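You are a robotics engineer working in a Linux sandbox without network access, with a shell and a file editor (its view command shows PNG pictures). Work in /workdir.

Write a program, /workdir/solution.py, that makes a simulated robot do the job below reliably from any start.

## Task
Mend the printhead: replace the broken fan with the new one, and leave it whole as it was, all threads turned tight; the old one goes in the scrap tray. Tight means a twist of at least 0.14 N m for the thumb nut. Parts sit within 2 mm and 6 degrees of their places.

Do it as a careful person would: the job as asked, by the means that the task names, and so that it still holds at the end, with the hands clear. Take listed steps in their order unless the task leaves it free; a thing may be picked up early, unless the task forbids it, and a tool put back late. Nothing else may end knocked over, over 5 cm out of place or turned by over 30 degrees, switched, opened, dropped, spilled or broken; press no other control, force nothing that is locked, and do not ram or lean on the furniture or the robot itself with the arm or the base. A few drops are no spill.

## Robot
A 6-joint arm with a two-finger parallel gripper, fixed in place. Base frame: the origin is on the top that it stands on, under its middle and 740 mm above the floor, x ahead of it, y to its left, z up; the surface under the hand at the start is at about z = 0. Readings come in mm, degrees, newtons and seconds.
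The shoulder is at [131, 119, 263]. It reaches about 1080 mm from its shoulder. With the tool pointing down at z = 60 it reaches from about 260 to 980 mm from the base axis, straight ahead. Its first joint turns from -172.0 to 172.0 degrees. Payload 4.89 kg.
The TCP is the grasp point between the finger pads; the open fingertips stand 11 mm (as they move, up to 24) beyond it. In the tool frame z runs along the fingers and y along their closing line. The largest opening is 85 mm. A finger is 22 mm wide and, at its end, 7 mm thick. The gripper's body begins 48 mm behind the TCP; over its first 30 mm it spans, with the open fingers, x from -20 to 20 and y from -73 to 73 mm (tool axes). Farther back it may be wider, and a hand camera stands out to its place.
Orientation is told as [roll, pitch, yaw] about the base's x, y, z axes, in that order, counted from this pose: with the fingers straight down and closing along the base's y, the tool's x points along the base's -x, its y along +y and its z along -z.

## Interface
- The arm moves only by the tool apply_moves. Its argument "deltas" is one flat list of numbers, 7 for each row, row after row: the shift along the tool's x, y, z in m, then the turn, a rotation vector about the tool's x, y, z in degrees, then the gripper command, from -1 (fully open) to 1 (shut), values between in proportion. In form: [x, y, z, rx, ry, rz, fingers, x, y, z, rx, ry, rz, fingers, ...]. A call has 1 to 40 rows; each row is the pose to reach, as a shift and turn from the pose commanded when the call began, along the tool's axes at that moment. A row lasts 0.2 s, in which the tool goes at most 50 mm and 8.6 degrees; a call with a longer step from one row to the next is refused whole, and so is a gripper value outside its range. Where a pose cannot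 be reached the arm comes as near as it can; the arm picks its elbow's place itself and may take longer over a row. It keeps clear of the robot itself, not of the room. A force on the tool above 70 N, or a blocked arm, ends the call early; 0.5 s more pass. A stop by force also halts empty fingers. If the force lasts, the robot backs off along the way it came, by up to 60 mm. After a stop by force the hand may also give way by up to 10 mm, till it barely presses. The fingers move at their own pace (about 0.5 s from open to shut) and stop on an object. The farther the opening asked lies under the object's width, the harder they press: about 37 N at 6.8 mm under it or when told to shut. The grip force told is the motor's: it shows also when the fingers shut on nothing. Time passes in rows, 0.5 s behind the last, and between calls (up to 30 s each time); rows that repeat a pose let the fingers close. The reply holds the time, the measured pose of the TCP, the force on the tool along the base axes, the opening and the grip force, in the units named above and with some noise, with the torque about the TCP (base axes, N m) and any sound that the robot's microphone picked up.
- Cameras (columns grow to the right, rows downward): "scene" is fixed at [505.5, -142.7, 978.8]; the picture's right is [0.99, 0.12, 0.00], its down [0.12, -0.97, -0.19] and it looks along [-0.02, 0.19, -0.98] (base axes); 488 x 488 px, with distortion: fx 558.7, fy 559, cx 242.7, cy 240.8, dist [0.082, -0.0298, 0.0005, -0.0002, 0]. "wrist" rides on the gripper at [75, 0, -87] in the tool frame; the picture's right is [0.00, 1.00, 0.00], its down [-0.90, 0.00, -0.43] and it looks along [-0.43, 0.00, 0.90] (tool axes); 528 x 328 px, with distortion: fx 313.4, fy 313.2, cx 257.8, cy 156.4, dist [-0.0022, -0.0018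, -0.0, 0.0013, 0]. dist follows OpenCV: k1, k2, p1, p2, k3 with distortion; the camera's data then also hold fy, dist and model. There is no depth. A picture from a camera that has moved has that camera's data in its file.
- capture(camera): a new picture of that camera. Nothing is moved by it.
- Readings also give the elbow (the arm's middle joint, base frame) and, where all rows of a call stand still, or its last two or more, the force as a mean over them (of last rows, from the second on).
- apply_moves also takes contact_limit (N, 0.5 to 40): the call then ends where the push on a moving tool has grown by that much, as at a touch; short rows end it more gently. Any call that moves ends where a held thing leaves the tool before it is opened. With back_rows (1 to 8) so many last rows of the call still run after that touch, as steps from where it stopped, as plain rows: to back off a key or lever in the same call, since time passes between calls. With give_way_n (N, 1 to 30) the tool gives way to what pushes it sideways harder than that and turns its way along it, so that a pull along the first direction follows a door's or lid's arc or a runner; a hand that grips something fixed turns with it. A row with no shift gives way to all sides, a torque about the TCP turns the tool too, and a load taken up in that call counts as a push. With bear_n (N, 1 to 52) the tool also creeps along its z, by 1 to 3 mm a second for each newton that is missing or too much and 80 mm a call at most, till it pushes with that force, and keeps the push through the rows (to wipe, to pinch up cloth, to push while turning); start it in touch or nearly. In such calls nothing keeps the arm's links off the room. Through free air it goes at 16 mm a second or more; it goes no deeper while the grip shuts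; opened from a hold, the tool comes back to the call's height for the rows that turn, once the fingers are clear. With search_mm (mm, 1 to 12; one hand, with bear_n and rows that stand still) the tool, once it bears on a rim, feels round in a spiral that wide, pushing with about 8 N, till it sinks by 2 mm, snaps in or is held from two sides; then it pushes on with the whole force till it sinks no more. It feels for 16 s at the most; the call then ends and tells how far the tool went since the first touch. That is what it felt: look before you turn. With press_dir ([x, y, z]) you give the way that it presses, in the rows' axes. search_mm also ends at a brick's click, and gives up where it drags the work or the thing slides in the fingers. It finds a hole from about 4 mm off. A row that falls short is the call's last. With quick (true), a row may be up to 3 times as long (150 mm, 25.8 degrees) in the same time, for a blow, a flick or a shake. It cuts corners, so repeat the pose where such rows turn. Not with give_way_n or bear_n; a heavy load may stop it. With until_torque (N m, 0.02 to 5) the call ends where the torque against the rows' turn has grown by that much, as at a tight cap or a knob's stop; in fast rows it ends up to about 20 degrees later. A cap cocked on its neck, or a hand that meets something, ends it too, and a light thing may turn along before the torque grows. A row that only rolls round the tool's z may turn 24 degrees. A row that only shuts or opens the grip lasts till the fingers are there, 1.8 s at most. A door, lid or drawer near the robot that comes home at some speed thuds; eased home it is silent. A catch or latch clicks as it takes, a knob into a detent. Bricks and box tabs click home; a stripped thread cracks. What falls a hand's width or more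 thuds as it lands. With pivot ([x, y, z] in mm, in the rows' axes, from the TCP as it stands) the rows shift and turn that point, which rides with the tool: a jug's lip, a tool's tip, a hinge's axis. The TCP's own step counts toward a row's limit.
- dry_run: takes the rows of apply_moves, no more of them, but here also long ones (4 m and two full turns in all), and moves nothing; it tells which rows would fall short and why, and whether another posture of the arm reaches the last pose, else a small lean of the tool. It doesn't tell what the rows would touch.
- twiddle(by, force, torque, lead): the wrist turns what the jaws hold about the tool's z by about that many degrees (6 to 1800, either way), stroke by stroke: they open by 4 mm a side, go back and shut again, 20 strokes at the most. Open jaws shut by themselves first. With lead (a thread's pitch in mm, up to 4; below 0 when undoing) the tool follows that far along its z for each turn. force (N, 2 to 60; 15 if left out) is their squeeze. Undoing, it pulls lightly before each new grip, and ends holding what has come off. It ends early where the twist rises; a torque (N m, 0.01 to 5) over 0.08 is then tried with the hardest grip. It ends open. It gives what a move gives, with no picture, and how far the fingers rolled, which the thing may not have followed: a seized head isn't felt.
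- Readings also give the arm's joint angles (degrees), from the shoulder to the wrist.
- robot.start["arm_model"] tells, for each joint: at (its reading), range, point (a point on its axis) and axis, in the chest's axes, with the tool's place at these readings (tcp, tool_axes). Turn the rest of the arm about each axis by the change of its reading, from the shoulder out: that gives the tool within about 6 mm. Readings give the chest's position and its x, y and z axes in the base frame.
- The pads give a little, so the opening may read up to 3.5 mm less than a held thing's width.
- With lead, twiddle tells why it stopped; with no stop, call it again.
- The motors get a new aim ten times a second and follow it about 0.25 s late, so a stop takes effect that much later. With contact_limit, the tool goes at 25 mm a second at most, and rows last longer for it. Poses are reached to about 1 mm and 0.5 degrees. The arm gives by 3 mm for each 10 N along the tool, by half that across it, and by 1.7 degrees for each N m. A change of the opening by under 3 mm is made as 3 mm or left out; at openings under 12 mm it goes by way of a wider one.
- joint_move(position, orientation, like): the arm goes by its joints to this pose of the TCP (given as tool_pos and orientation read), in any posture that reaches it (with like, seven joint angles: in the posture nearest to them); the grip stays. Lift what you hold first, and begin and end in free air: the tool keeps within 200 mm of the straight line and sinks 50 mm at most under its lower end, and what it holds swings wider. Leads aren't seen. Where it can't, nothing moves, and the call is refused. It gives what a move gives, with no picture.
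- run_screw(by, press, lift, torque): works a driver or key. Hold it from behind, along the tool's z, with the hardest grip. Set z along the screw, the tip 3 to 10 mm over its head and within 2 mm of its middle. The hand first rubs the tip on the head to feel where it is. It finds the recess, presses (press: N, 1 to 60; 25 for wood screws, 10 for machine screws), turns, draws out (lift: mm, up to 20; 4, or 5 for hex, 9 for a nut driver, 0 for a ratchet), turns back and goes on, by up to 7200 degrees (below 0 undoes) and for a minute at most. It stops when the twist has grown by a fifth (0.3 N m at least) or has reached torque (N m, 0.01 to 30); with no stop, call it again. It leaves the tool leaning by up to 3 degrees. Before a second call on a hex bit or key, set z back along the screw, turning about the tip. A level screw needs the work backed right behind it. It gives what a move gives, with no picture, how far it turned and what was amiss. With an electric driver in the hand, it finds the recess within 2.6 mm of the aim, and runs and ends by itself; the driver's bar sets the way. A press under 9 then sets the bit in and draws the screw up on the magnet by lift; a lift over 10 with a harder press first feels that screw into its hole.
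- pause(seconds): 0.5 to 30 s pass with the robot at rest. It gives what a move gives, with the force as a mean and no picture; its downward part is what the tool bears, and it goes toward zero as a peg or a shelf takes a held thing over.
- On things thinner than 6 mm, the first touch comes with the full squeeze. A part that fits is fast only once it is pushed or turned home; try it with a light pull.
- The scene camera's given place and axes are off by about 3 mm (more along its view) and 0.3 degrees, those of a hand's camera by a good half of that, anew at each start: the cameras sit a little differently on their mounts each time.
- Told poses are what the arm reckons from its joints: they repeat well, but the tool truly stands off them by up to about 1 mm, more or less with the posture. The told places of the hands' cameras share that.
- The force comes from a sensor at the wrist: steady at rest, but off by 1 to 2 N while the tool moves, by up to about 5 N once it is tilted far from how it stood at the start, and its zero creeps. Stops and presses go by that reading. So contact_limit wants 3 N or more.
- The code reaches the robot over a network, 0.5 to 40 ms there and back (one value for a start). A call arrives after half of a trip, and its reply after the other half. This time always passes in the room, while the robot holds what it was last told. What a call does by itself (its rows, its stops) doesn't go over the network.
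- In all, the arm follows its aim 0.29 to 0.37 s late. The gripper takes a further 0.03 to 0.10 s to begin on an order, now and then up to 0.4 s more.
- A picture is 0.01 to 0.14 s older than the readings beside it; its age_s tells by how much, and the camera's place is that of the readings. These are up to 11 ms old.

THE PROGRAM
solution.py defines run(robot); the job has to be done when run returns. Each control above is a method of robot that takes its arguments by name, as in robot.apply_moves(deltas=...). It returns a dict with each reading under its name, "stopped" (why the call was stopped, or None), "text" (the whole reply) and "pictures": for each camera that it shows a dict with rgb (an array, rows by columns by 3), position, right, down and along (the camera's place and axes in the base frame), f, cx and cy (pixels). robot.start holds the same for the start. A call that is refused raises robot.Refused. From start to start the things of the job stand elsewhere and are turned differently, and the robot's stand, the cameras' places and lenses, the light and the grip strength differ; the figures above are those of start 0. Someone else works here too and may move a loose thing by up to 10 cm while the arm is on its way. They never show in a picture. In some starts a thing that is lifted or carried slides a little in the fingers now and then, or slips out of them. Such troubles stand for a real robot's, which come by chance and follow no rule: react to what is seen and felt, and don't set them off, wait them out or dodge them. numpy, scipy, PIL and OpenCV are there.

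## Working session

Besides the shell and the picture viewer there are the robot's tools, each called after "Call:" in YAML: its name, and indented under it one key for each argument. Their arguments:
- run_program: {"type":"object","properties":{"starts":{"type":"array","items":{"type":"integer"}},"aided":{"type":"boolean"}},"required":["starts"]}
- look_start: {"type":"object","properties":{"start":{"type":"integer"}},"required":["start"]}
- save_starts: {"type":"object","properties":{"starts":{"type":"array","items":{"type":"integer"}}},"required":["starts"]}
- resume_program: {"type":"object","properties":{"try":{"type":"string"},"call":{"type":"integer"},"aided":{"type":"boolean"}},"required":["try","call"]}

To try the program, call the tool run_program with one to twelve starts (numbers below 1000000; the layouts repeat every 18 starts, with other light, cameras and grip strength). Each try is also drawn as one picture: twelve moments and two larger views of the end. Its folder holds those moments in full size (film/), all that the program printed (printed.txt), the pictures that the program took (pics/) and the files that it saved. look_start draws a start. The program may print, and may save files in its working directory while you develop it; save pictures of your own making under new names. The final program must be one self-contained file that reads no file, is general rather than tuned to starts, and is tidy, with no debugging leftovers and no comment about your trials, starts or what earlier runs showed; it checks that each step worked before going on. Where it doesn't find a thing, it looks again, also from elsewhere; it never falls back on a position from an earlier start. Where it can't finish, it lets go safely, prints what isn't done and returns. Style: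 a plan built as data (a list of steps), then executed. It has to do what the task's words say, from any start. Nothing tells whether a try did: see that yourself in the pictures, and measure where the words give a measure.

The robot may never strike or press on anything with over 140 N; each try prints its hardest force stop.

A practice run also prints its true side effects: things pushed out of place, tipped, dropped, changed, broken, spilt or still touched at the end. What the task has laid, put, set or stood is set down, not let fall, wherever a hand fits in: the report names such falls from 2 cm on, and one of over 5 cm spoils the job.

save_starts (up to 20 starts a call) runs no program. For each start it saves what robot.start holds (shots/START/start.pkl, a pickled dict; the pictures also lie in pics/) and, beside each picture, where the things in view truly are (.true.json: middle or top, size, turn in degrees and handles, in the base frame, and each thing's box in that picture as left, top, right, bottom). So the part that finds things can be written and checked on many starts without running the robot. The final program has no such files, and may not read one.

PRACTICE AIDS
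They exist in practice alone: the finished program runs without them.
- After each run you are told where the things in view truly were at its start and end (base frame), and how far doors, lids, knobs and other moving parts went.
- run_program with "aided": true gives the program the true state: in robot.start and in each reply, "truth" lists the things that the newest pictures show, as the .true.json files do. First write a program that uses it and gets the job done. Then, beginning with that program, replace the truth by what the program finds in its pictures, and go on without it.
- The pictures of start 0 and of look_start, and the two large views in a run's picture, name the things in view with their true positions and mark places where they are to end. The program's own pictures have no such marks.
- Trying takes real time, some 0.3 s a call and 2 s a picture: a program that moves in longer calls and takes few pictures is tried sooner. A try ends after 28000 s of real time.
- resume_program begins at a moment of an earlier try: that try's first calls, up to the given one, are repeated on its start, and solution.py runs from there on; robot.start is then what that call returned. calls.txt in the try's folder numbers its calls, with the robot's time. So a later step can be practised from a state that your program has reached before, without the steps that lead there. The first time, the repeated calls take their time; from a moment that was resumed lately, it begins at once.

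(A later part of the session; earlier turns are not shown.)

View /tmp/m0.png

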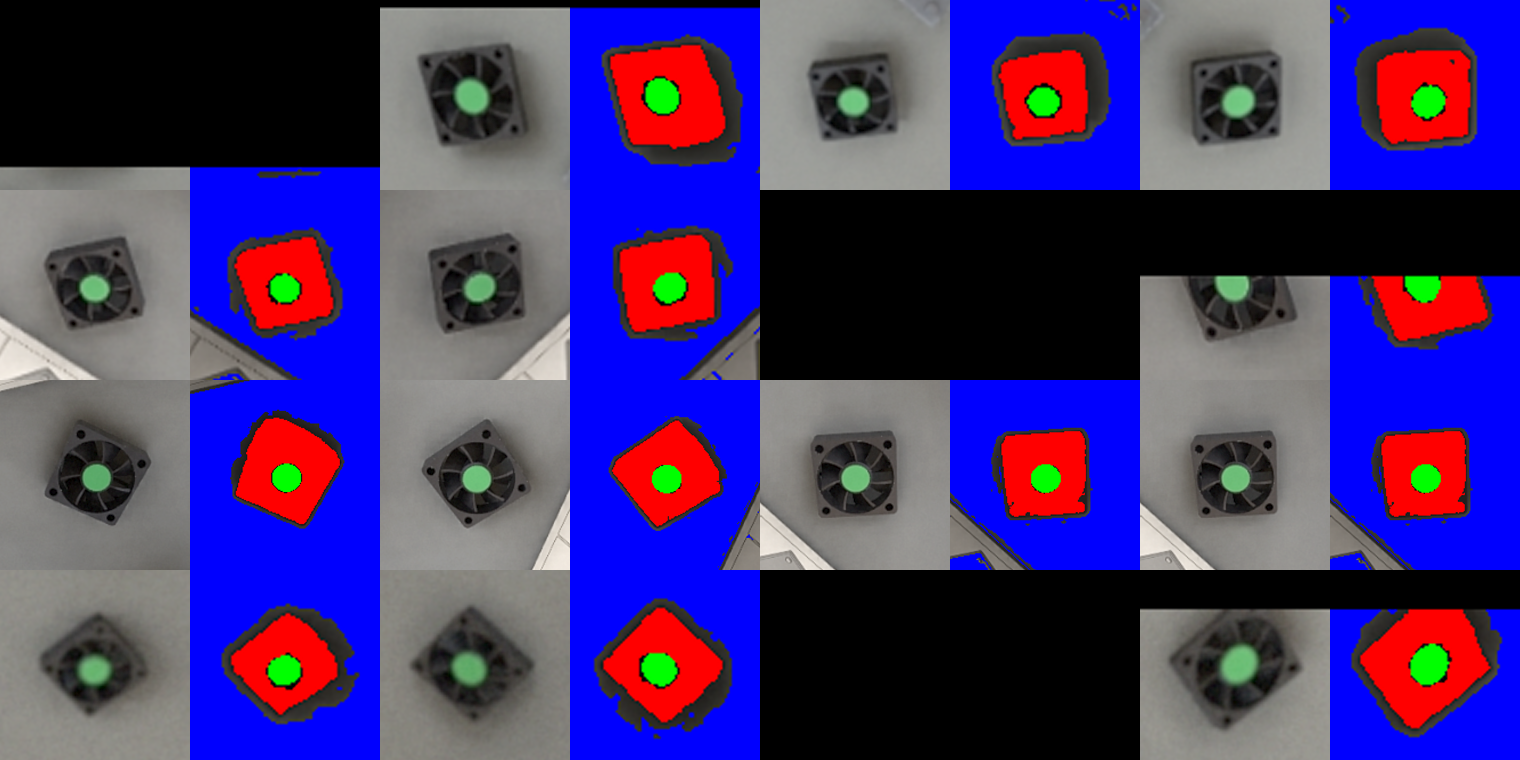

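```bash
cd /workdir; awk '/done: take the duct off/{p=1} p' runs/014_start3/trace.txt | grep -v capture | sed -E 's/TRUE \[\(/T /; s/  +/ /g' | cut -c1-185 | head -150 | tail -128
```

```text
 # confirm new fan [303.31 674.79 7.09] yaw -21.5 tilt 0.0 merit 0.83 T [303.0, 674.0, 8.0], -111.0, 0)]
148 apply [9, 7] t553.4 [303.5, 674.7, 23.6] [0.1, 0.1, 68.5] F[-0.8, 0.4, 0.5] Tz0.01 w64.0 f0.1 j7 -9.2 
149 apply [3] t555.2 [303.6, 674.7, 23.6] [0.2, -0.1, 68.5] F[-0.6, 0.1, 0.7] Tz0.01 w49.9 f35.6 j7 -9.2 
 # held new fan [303.76 674.69 6.89] yaw -21.5 tilt 0.3 merit 0.79 [ 0.02 -0.21 -16.71 0.06 -0.33 -89.98] T [303.0, 674.0, 8.0], -111.0, 0)]
151 apply [2, 14] t556.4 [303.3, 674.7, 31.5] [0.2, 0.0, 68.5] F[-0.6, 0.2, 0.1] Tz-0.03 w49.9 f35.3 j7 -9.2 
152 apply [22] t561.5 [180.2, 790.1, 121.5] [0.1, 0.1, 89.9] F[-0.3, -0.2, 0.3] Tz0.0 w49.9 f35.7 j7 -18.3 
 # held new fan [180.78 789.44 104.81] yaw -0.0 tilt 0.2 merit 0.73 [ -0.63 -0.61 -16.69 0.15 -0.22 -89.93] T [180.0, 789.0, 105.0], -90.0, 0)]
154 apply [2] t562.7 [179.8, 790.8, 117.8] [-0.1, 0.5, 89.9] F[-0.5, 0.0, 0.0] Tz0.0 w49.9 f35.2 j7 -18.1 
 # held new fan [180.26 790.33 101.03] yaw 0.0 tilt 0.2 merit 0.73 [ -0.32 -0.43 -16.78 0.26 -0.24 -89.87] T [180.0, 790.0, 102.0], -90.0, 1)]
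156 apply [26, 7] t568.8 [179.6, 791.2, 69.5] [0.1, 0.2, 90.0] F[-0.9, -1.7, 6.1] Tz0.03 w49.9 f35.5 j7 -18.2 
 # held new fan [180.18 790.74 52.77] yaw 0.0 tilt 0.3 merit 0.63 [ -0.4 -0.61 -16.73 0.24 -0.53 -89.97] T [180.0, 790.0, 54.0], -90.0, 0)]
 # threading -0.33 [-0.65 -0.19 -0.33 0.29 0.16 90.08] [-0.9 -1.7 6.1]
158 apply [2] t570.7 [179.6, 791.2, 69.5] [0.2, 0.2, 90.0] F[-0.6, 0.4, 0.5] Tz0.01 w64.0 f0.0 j7 -18.2 
159 apply [6] t572.5 [179.6, 791.1, 106.8] [-0.1, 0.5, 90.0] F[-0.8, 0.3, 0.0] Tz-0.03 w64.0 f0.1 j7 -18.1 
 # confirm new fan [180.24 790.87 52.65] yaw -0.2 tilt 1.0 merit 0.74 T [180.0, 790.0, 54.0], -90.0, 0)]
== done: fit the new fan
 # grasp duct [ 0. 0. 15.92 0. 0. 180. ] 54 0.46 0.58 T [0.0, 851.0, 7.0], -90.0, 0)]
162 apply [2] t573.9 [179.6, 791.1, 106.7] [-0.1, 0.5, 90.0] F[-0.7, 0.2, -0.2] Tz-0.04 w68.0 f0.1 j7 -18.1 
163 apply [16] t577.8 [-0.1, 861.1, 58.9] [-0.1, -0.1, 89.4] F[-0.4, 0.0, 0.3] Tz0.0 w68.0 f0.2 j7 -4.3 
 # confirm duct [ 0.27 860.85 6.61] yaw -90.5 tilt 0.0 merit 0.92 T [0.0, 851.0, 7.0], -90.0, 0)]
165 apply [10, 7] t580.6 [0.2, 861.4, 21.7] [-0.1, -0.1, 89.4] F[-0.8, 0.1, 0.4] Tz-0.01 w68.0 f0.1 j7 -4.3 
166 apply [3] t582.0 [0.0, 861.4, 22.0] [0.0, -0.1, 89.4] F[-0.9, -0.1, 0.5] Tz0.0 w53.9 f35.4 j7 -4.3 
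 # held duct [ 0.48 860.9 6.74] yaw -90.5 tilt 0.1 merit 0.86 [ -0.52 -0.48 -15.26 -0.15 0.21 -179.86] T [0.0, 851.0, 7.0], -91.0, 0)]
168 apply [2, 14] t583.3 [0.1, 861.3, 30.5] [0.0, -0.1, 89.4] F[-0.8, 0.5, -0.4] Tz-0.02 w53.9 f35.7 j7 -4.3 
169 apply [25] t588.9 [179.8, 790.4, 119.6] [-0.2, 0.2, 89.9] F[-1.3, 0.1, -0.1] Tz-0.01 w53.9 f35.2 j7 -18.1 
 # held duct [180.33 789.78 101.76] yaw -90.1 tilt 3.4 merit 0.85 [ -0.56 -0.47 -17.84 5.69 0.25 -179.89] T [180.0, 780.0, 101.0], -90.0, 4)]
171 apply [2] t590.2 [180.5, 792.0, 118.0] [0.3, 3.3, 89.9] F[-0.7, -0.2, 0.0] Tz-0.01 w53.9 f35.5 j7 -17.9 
172 apply [2] t591.2 [179.4, 791.9, 119.1] [-0.4, 3.6, 89.8] F[-0.6, -0.3, -0.1] Tz-0.02 w53.9 f35.8 j7 -17.6 
173 apply [2] t592.2 [179.6, 791.8, 117.8] [-0.4, 3.6, 89.8] F[-0.6, -0.3, 0.0] Tz-0.01 w53.9 f35.9 j7 -17.6 
 # held duct [180.02 790.27 99.98] yaw -90.0 tilt 0.3 merit 0.83 [ -0.41 -0.3 -17.88 5.92 0.28 -179.77] T [180.0, 780.0, 100.0], -90.0, 0)]
175 apply [18, 7] t596.7 [179.7, 792.0, 85.4] [-0.1, 3.7, 89.9] F[-1.5, 1.4, 6.3] Tz-0.02 w53.9 f36.2 j7 -17.7 
 # held duct [180.23 790.38 67.61] yaw -90.0 tilt 0.2 merit 0.79 [ -0.47 -0.5 -17.86 5.62 0.32 -179.79] T [180.0, 781.0, 68.0], -90.0, 0)]
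 # threading 0.01 [-0.29 -0.13 0.01 -0.11 -0.12 0.07] [-1.5 1.4 6.3]
177 apply [2] t598.8 [179.8, 791.9, 85.4] [-0.2, 3.7, 89.9] F[-0.7, -0.1, 0.4] Tz0.0 w68.0 f0.0 j7 -17.7 
178 apply [7] t600.8 [179.7, 794.2, 122.4] [-0.2, 3.8, 89.9] F[-0.7, -0.6, 0.0] Tz-0.02 w68.0 f0.1 j7 -17.6 
 # confirm duct [179.91 790.21 67.67] yaw -90.0 tilt 0.6 merit 0.88 T [180.0, 780.0, 68.0], -90.0, 0)]
== done: fit the duct
 # grasp guard [ 0. 0. 19.3 0. 0. 180. ] 50 0.73 0.86 T [60.0, 760.0, 5.0], -90.0, 0)]
181 apply [2] t602.7 [179.7, 794.2, 122.3] [-0.2, 3.7, 89.9] F[-0.9, -0.5, -0.1] Tz-0.02 w64.0 f0.0 j7 -17.6 
182 apply [13] t605.9 [60.4, 759.9, 59.8] [-0.1, 0.3, 90.0] F[-0.9, -0.2, 0.6] Tz0.0 w64.0 f0.1 j7 -10.2 
 # confirm guard [ 60.78 760.2 4.25] yaw -90.0 tilt 0.0 merit 0.97 T [60.0, 760.0, 5.0], -90.0, 0)]
184 apply [10, 7] t608.7 [61.0, 760.0, 23.1] [0.1, -0.1, 90.0] F[-0.5, 0.1, 0.4] Tz0.02 w64.0 f0.1 j7 -10.3 
185 apply [3] t610.8 [61.0, 760.1, 23.3] [0.1, -0.1, 90.0] F[-0.6, 0.0, 0.7] Tz0.01 w49.9 f36.0 j7 -10.3 
 # held guard [ 61.5 760.19 4.33] yaw -90.2 tilt 0.1 merit 0.97 [ 0.06 -0.54 -18.97 -0.01 0.09 179.81] T [61.0, 760.0, 5.0], -90.0, 0)]
187 apply [2, 14] t612.0 [61.1, 760.6, 31.3] [0.1, -0.1, 90.0] F[-0.6, 0.0, -0.8] Tz-0.02 w49.9 f35.4 j7 -10.3 
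188 apply [18] t616.3 [179.9, 789.5, 121.0] [0.1, -0.1, 90.0] F[-0.9, -0.3, -0.2] Tz0.0 w49.9 f35.5 j7 -18.4 
 # held guard [180.52 789.19 101.77] yaw -90.2 tilt 0.1 merit 0.89 [ -0.34 -0.65 -19.23 0.18 0.07 179.81] T [180.0, 789.0, 102.0], -90.0, 0)]
190 apply [2] t617.5 [179.5, 790.6, 117.4] [0.1, -0.1, 90.5] F[-0.5, -0.2, 0.2] Tz0.0 w49.9 f35.5 j7 -18.8 
 # held guard [179.68 790.43 98.48] yaw -89.7 tilt 0.0 merit 0.89 [ -0.2 -0.21 -18.92 0.19 0.09 179.79] T [179.0, 790.0, 99.0], -90.0, 0)]
192 apply [2] t618.8 [180.8, 789.9, 117.7] [0.2, -0.1, 90.0] F[-0.8, 0.0, 0.4] Tz-0.01 w49.9 f35.6 j7 -18.4 
193 apply [2] t619.9 [179.3, 790.7, 116.2] [-0.3, -0.3, 90.5] F[-0.7, -0.1, 0.0] Tz0.0 w49.9 f35.5 j7 -18.7 
194 apply [2] t620.9 [180.5, 790.3, 117.5] [0.1, -0.1, 90.0] F[-0.9, -0.3, -0.2] Tz-0.01 w49.9 f35.3 j7 -18.4 
 # held guard [180.93 789.87 98.19] yaw -90.2 tilt 0.1 merit 0.89 [ -0.46 -0.46 -19.31 0.18 0.03 179.82] T [181.0, 790.0, 98.0], -90.0, 0)]
196 apply [2] t622.2 [180.5, 790.3, 117.5] [0.1, -0.1, 90.0] F[-0.9, -0.2, -0.1] Tz-0.01 w49.9 f36.1 j7 -18.4 
197 apply [2] t623.2 [179.3, 790.7, 117.2] [0.1, -0.1, 90.0] F[-0.6, -0.4, 0.2] Tz0.0 w49.9 f35.7 j7 -18.3 
198 apply [2] t624.2 [179.6, 789.8, 117.3] [0.1, -0.1, 90.5] F[-0.9, -0.1, 0.2] Tz-0.02 w49.9 f36.2 j7 -18.9 
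199 apply [2] t625.2 [180.2, 790.8, 117.5] [0.1, -0.1, 90.0] F[-0.8, -0.2, 0.4] Tz-0.01 w49.9 f35.5 j7 -18.4 
200 apply [2] t626.2 [180.2, 790.8, 117.5] [0.1, -0.1, 90.0] F[-0.8, -0.1, 0.3] Tz0.0 w49.9 f36.0 j7 -18.4 
 # held guard [180.59 790.91 98.02] yaw -90.2 tilt 0.1 merit 0.89 [ 0.08 -0.43 -19.48 0.16 0.05 179.83] T [180.0, 791.0, 98.0], -90.0, 0)]
202 apply [2] t627.5 [179.5, 789.4, 117.4] [-0.3, -0.3, 90.0] F[-1.0, 0.0, 0.0] Tz-0.01 w49.9 f35.9 j7 -18.2 
203 apply [2] t628.5 [180.4, 790.1, 117.2] [0.0, 0.4, 90.5] F[-0.8, -0.2, -0.1] Tz-0.01 w49.9 f36.0 j7 -18.8 
204 apply [2] t629.6 [179.0, 790.5, 118.0] [0.1, -0.1, 90.0] F[-0.6, -0.2, 0.2] Tz-0.02 w49.9 f35.6 j7 -18.3 
205 apply [2] t630.6 [180.5, 790.2, 118.0] [0.1, -0.1, 90.0] F[-0.9, -0.4, 0.1] Tz-0.02 w49.9 f34.9 j7 -18.4 
206 apply [2] t631.6 [180.7, 790.2, 116.9] [0.1, -0.1, 90.0] F[-1.0, -0.4, 0.2] Tz-0.01 w49.9 f35.9 j7 -18.4 
 # held guard [180.81 789.7 97.71] yaw -90.2 tilt 0.0 merit 0.89 [ -0.53 -0.15 -19.19 0.15 0.08 179.85] T [180.0, 790.0, 98.0], -90.0, 0)]
208 apply [11, 7] t634.7 [180.2, 790.4, 98.4] [-0.1, -0.2, 90.6] F[-1.0, -1.2, 6.0] Tz0.02 w49.9 f35.6 j7 -18.9 
 # held guard [180.51 789.97 79.34] yaw -89.6 tilt 0.2 merit 0.94 [ -0.5 -0.27 -19.06 0.08 -0.21 179.82] T [180.0, 790.0, 80.0], -90.0, 0)]
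 # threading 0.24 [ 0.12 0.14 0.24 -0.03 0.15 0.47] [-1. -1.2 6. ]
210 apply [2] t636.6 [180.3, 790.4, 98.4] [0.0, -0.2, 90.5] F[-0.7, -0.2, 0.5] Tz0.0 w64.0 f0.1 j7 -18.9 
211 apply [6] t638.4 [180.5, 789.4, 135.7] [0.0, -0.2, 90.6] F[-0.6, -0.1, -0.4] Tz-0.02 w64.0 f0.1 j7 -18.9 
 # confirm guard [180.56 789.95 79.64] yaw -89.6 tilt 0.2 merit 0.95 T [180.0, 790.0, 80.0], -90.0, 0)]
== done: fit the guard
 # grasp nut 1 [ 0. 0. 21.3 0. 0. -60. ] 22 0 0.00 T [270.0, 770.0, 8.0], 32.0, 0), ([90.0, 830.0, 8.0], 33.0, 0)]
214 apply [2] t640.2 [180.5, 789.4, 135.6] [0.0, -0.2, 90.6] F[-0.4, -0.1, -0.5] Tz-0.02 w36.1 f0.2 j7 -18.9 
215 apply [13] t643.5 [270.4, 770.1, 64.1] [-0.2, -0.2, 137.7] F[-1.0, -0.2, 0.8] Tz0.0 w36.1 f0.0 j7 -72.7 
 # confirm nut 1 [270.75 770.65 7.12] yaw -168.0 tilt 0.0 merit 0.84 T [270.0, 770.0, 8.0], 32.0, 0), ([90.0, 830.0, 8.0], 33.0, 0)]
217 apply [9, 7] t646.1 [271.4, 770.8, 29.0] [0.0, 0.1, 132.2] F[-1.1, -0.1, 0.3] Tz0.0 w36.1 f0.2 j7 -67.1 
218 apply [2] t647.1 [270.3, 770.4, 27.6] [0.0, 0.1, 131.7] F[-0.8, -0.3, 0.6] Tz0.01 w36.1 f0.0 j7 -66.6 
219 apply [3] t648.5 [270.3, 770.4, 27.5] [0.0, 0.1, 131.7] F[-0.8, -0.5, 0.6] Tz0.0 w21.6 f35.8 j7 -66.6 
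 # held nut 1 [270.45 771.23 6.43] yaw -168.3 tilt 0.5 merit 0.75 [ 0.55 -0.67 -21.07 -0.28 -0.55 60. ] T [270.0, 771.0, 8.0], 31.0, 1), ([90.0, 830.0, 8.0], 33.0, 0)]
221 apply [2, 14] t649.8 [270.5, 770.4, 35.8] [0.0, 0.1, 131.7] F[-0.5, -0.1, -0.2] Tz-0.02 w21.6 f35.2 j7 -66.6 
222 apply [13] t653.0 [199.7, 769.1, 126.7] [0.1, 0.6, 135.0] F[-0.5, -0.1, -0.3] Tz-0.02 w21.6 f35.6 j7 -65.0 
 # held nut 1 [200.28 769.8 105.76] yaw -165.0 tilt 0.7 merit 0.77 [ 0.31 -0.94 -20.93 -0.63 -1.14 60. ] T [200.0, 769.0, 107.0], 35.0, 1), ([90.0, 830.0, 8.0], 33.0, 0)]
224 apply [2] t654.2 [199.7, 770.2, 121.6] [-0.2, 1.3, 135.0] F[-0.9, -0.4, 0.2] Tz0.01 w21.6 f35.7 j7 -64.7 
225 apply [2] t655.3 [200.0, 769.1, 122.5] [-0.2, 1.3, 135.0] F[-0.7, -0.2, 0.3] Tz0.0 w21.6 f35.0 j7 -64.8 
226 apply [2] t656.3 [199.0, 769.6, 121.3] [0.3, 1.1, 135.0] F[-1.0, -0.1, 0.5] Tz-0.01 w21.6 f36.0 j7 -64.8 
227 apply [2] t657.3 [199.7, 770.1, 122.3] [-0.2, 1.3, 135.0] F[-1.2, -0.4, 0.1] Tz0.0 w21.6 f35.7 j7 -64.7 
228 apply [2] t658.3 [200.1, 768.9, 122.2] [-0.2, 1.3, 135.0] F[-0.8, -0.4, -0.3] Tz0.0 w21.6 f36.1 j7 -64.8 
 # held nut 1 [200.89 769.4 101.38] yaw -165.0 tilt 0.2 merit 0.89 [ 0.27 -0.84 -20.82 -0.69 -1.2 60. ] T [201.0, 769.0, 102.0], 35.0, 2), ([90.0, 830.0, 8.0], 33.0, 0)]
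230 apply [2] t659.6 [198.8, 769.8, 121.9] [0.3, 1.1, 135.0] F[-0.5, -0.3, 0.2] Tz-0.01 w21.6 f35.5 j7 -64.8 
231 apply [2] t660.6 [199.9, 769.2, 122.1] [-0.2, 1.3, 134.5] F[-0.8, 0.0, 0.2] Tz0.0 w21.6 f36.0 j7 -64.3 
232 apply [2] t661.6 [199.5, 770.1, 121.9] [0.0, 1.8, 135.0] F[-0.5, -0.3, -0.2] Tz-0.01 w21.6 f35.8 j7 -64.6 
233 apply [2] t662.6 [199.9, 769.3, 121.7] [0.3, 1.1, 135.0] F[-0.7, 0.1, -0.2] Tz-0.02 w21.6 f35.8 j7 -64.9 
234 apply [2] t663.6 [199.4, 770.2, 121.7] [-0.2, 1.3, 135.0] F[-0.6, -0.1, -0.3] Tz-0.01 w21.6 f35.7 j7 -64.7 
 # held nut 1 [200. 770.52 101. ] yaw -165.0 tilt 0.3 merit 0.92 [ 0.27 -0.58 -20.7 -0.77 -1.32 60. ] T [200.0, 770.0, 101.0], 35.0, 2), ([90.0, 830.0, 8.0], 33.0, 0)]
236 apply [2] t664.9 [199.7, 769.2, 121.6] [-0.2, 1.3, 135.0] F[-0.7, 0.1, 0.2] Tz-0.01 w21.6 f35.8 j7 -64.8 
237 apply [2] t665.9 [199.9, 769.2, 122.4] [0.5, 1.6, 135.0] F[-0.9, -0.1, 0.1] Tz-0.01 w21.6 f35.9 j7 -64.8 
238 apply [2] t666.9 [200.2, 770.5, 121.3] [-0.2, 1.3, 135.0] F[-1.0, 0.0, 0.1] Tz-0.01 w21.6 f35.8 j7 -64.8 
239 apply [2] t667.9 [199.2, 770.1, 122.2] [0.0, 1.8, 135.0] F[-1.0, -0.4, 0.0] Tz0.0 w21.6 f35.7 j7 -64.6 
240 apply [2] t669.0 [199.3, 770.1, 122.1] [-0.2, 1.3, 135.0] F[-0.8, -0.4, -0.3] Tz0.0 w21.6 f35.6 j7 -64.7 
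 # held nut 1 [200.1 770.35 101.57] yaw -165.0 tilt 0.5 merit 0.85 [ 0.08 -0.67 -20.54 -0.93 -1.54 60. ] T [200.0, 770.0, 102.0], 35.0, 2), ([90.0, 830.0, 8.0], 33.0, 0)]
242 apply [12, 4] t671.4 [199.6, 770.0, 116.6] [-0.2, 1.3, 135.0] F[-0.5, -0.1, 0.5] Tz0.0 w21.6 f35.6 j7 -64.7 stopped in row 8: the force on the tool changed by as much as was asked; 
 # held nut 1 [200.51 770.15 95.98] yaw -165.0 tilt 0.8 merit 0.80 [ -0.07 -0.68 -20.63 -1.1 -1.9 59.99] T [200.0, 770.0, 96.0], 35.0, 0), ([90.0, 830.0, 8.0], 33.0, 0)]
 # nut on tip 4.89 [-0.5 -0.1 0.5]
244 twidd [1800, 0.8, 15, 0.2] t734.6 [200.0, 770.9, 114.6] [0.4, -0.9, -85.6] F[-0.8, 0.0, 0.5] Tz-0.01 w32.3 f0.0 j7 155.7 {'fingers rolled': 1120.0, 'strokes': 7} 
 # nut on stud (20, 20) [200.26 769.88 92.38] yaw -90.1 tilt 0.5 merit 0.87 T [200.0, 770.0, 94.0], -9.0, 0), ([90.0, 830.0, 8.0], 33.0, 0)]
246 apply [21, 8] t739.6 [200.5, 769.7, 113.7] [0.3, -0.2, 81.4] F[-0.7, -0.2, 0.1] Tz0.0 w32.3 f0.2 j7 -11.7 
247 apply [8, 8] t741.8 [200.1, 770.4, 113.3] [0.1, 0.0, 144.7] F[-0.7, -0.3, 0.1] Tz-0.01 w32.3 f0.0 j7 -74.9 
248 twidd [1800, 0.8, 15, 0.2] t807.9 [199.9, 770.1, 111.5] [-0.6, -0.4, 38.2] F[-0.5, 0.1, 0.6] Tz-0.01 w32.3 f0.1 j7 31.9 {'fingers rolled': 1050.0, 'strokes': 8} the twist at the wri
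 # nut on stud (20, 20) [200.37 770.29 91.26] yaw -89.9 tilt 0.5 merit 0.79 T [200.0, 770.0, 91.0], 9.0, 0), ([90.0, 830.0, 8.0], 33.0, 0)]
== done: tighten the first nut
 # grasp nut 2 [ 0. 0. 21.3 0. 0. -75. ] 22 0 0.00 T [200.0, 770.0, 91.0], 9.0, 0), ([90.0, 830.0, 8.0], 33.0, 0)]
251 apply [2] t809.4 [199.9, 770.2, 111.5] [-0.6, -0.4, 38.2] F[-0.2, -0.1, 0.5] Tz0.0 w36.3 f0.1 j7 31.9 
252 apply [19] t813.8 [90.7, 830.7, 64.7] [0.0, 0.1, 128.5] F[-1.1, -0.4, 0.3] Tz0.02 w36.3 f0.1 j7 -49.8 
 # confirm nut 2 [ 90.53 830.07 7.13] yaw -157.6 tilt 0.0 merit 0.81 T [200.0, 770.0, 91.0], 9.0, 0), ([90.0, 830.0, 8.0], 33.0, 0)]
254 apply [10, 7] t816.6 [91.0, 830.0, 28.4] [0.0, 0.2, 127.5] F[-1.0, 0.0, 0.5] Tz0.02 w36.3 f0.0 j7 -48.9 
255 apply [3] t818.0 [91.0, 830.0, 28.2] [0.0, 0.2, 127.5] F[-1.1, 0.0, 0.4] Tz0.01 w22.0 f35.3 j7 -48.9 
 # held nut 2 [ 91.01 831.17 7.08] yaw -157.5 tilt 0.0 merit 0.73 [ 1. -0.72 -21.12 -0.11 -0.22 75. ] T [200.0, 770.0, 91.0], 9.0, 0), ([91.0, 831.0, 8.0], 32.0, 0)]
257 apply [3, 14] t819.5 [91.0, 830.3, 35.7] [0.0, 0.2, 127.5] F[-0.7, -0.2, -0.1] Tz-0.02 w22.0 f35.6 j7 -48.9 
258 apply [13] t822.7 [160.2, 808.7, 126.6] [-0.1, 0.1, 134.9] F[-1.2, -0.2, 0.1] Tz0.0 w22.0 f36.1 j7 -61.4 
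 # held nut 2 [160.09 809.58 105.64] yaw -150.1 tilt 0.5 merit 0.95 [ 0.73 -0.51 -20.96 -0.33 -0.5 75. ] T [200.0, 770.0, 91.0], 9.0, 0), ([160.0, 809.0, 106.0], 39.0, 0)]
260 apply [2] t824.0 [160.9, 809.1, 122.3] [0.1, 0.5, 134.9] F[-0.9, 0.0, 0.2] Tz0.0 w22.0 f35.9 j7 -61.4 
261 apply [2] t825.0 [160.0, 808.7, 121.9] [0.1, 0.5, 134.9] F[-1.1, -0.1, 0.2] Tz0.0 w22.0 f35.5 j7 -61.3 
262 apply [2] t826.0 [160.4, 810.2, 121.7] [-0.3, 0.7, 134.9] F[-1.1, -0.4, 0.3] Tz-0.01 w22.0 f35.5 j7 -61.2 
263 apply [2] t827.1 [160.1, 808.5, 122.5] [0.1, 0.5, 135.4] F[-1.0, -0.2, 0.0] Tz-0.01 w22.0 f36.2 j7 -61.8 
264 apply [2] t828.1 [160.5, 810.1, 121.5] [0.1, 0.5, 134.9] F[-0.8, -0.3, 0.3] Tz-0.01 w22.0 f35.6 j7 -61.4 
 # held nut 2 [160.64 811.15 100.63] yaw -150.1 tilt 0.2 merit 0.91 [ 0.82 -0.87 -20.86 -0.41 -0.62 75. ] T [200.0, 770.0, 91.0], 9.0, 0), ([160.0, 810.0, 101.0], 39.0, 0)]
266 apply [2] t829.3 [160.0, 808.7, 122.5] [-0.4, 0.7, 134.9] F[-1.0, 0.0, 0.0] Tz-0.01 w22.0 f36.1 j7 -61.2 
```

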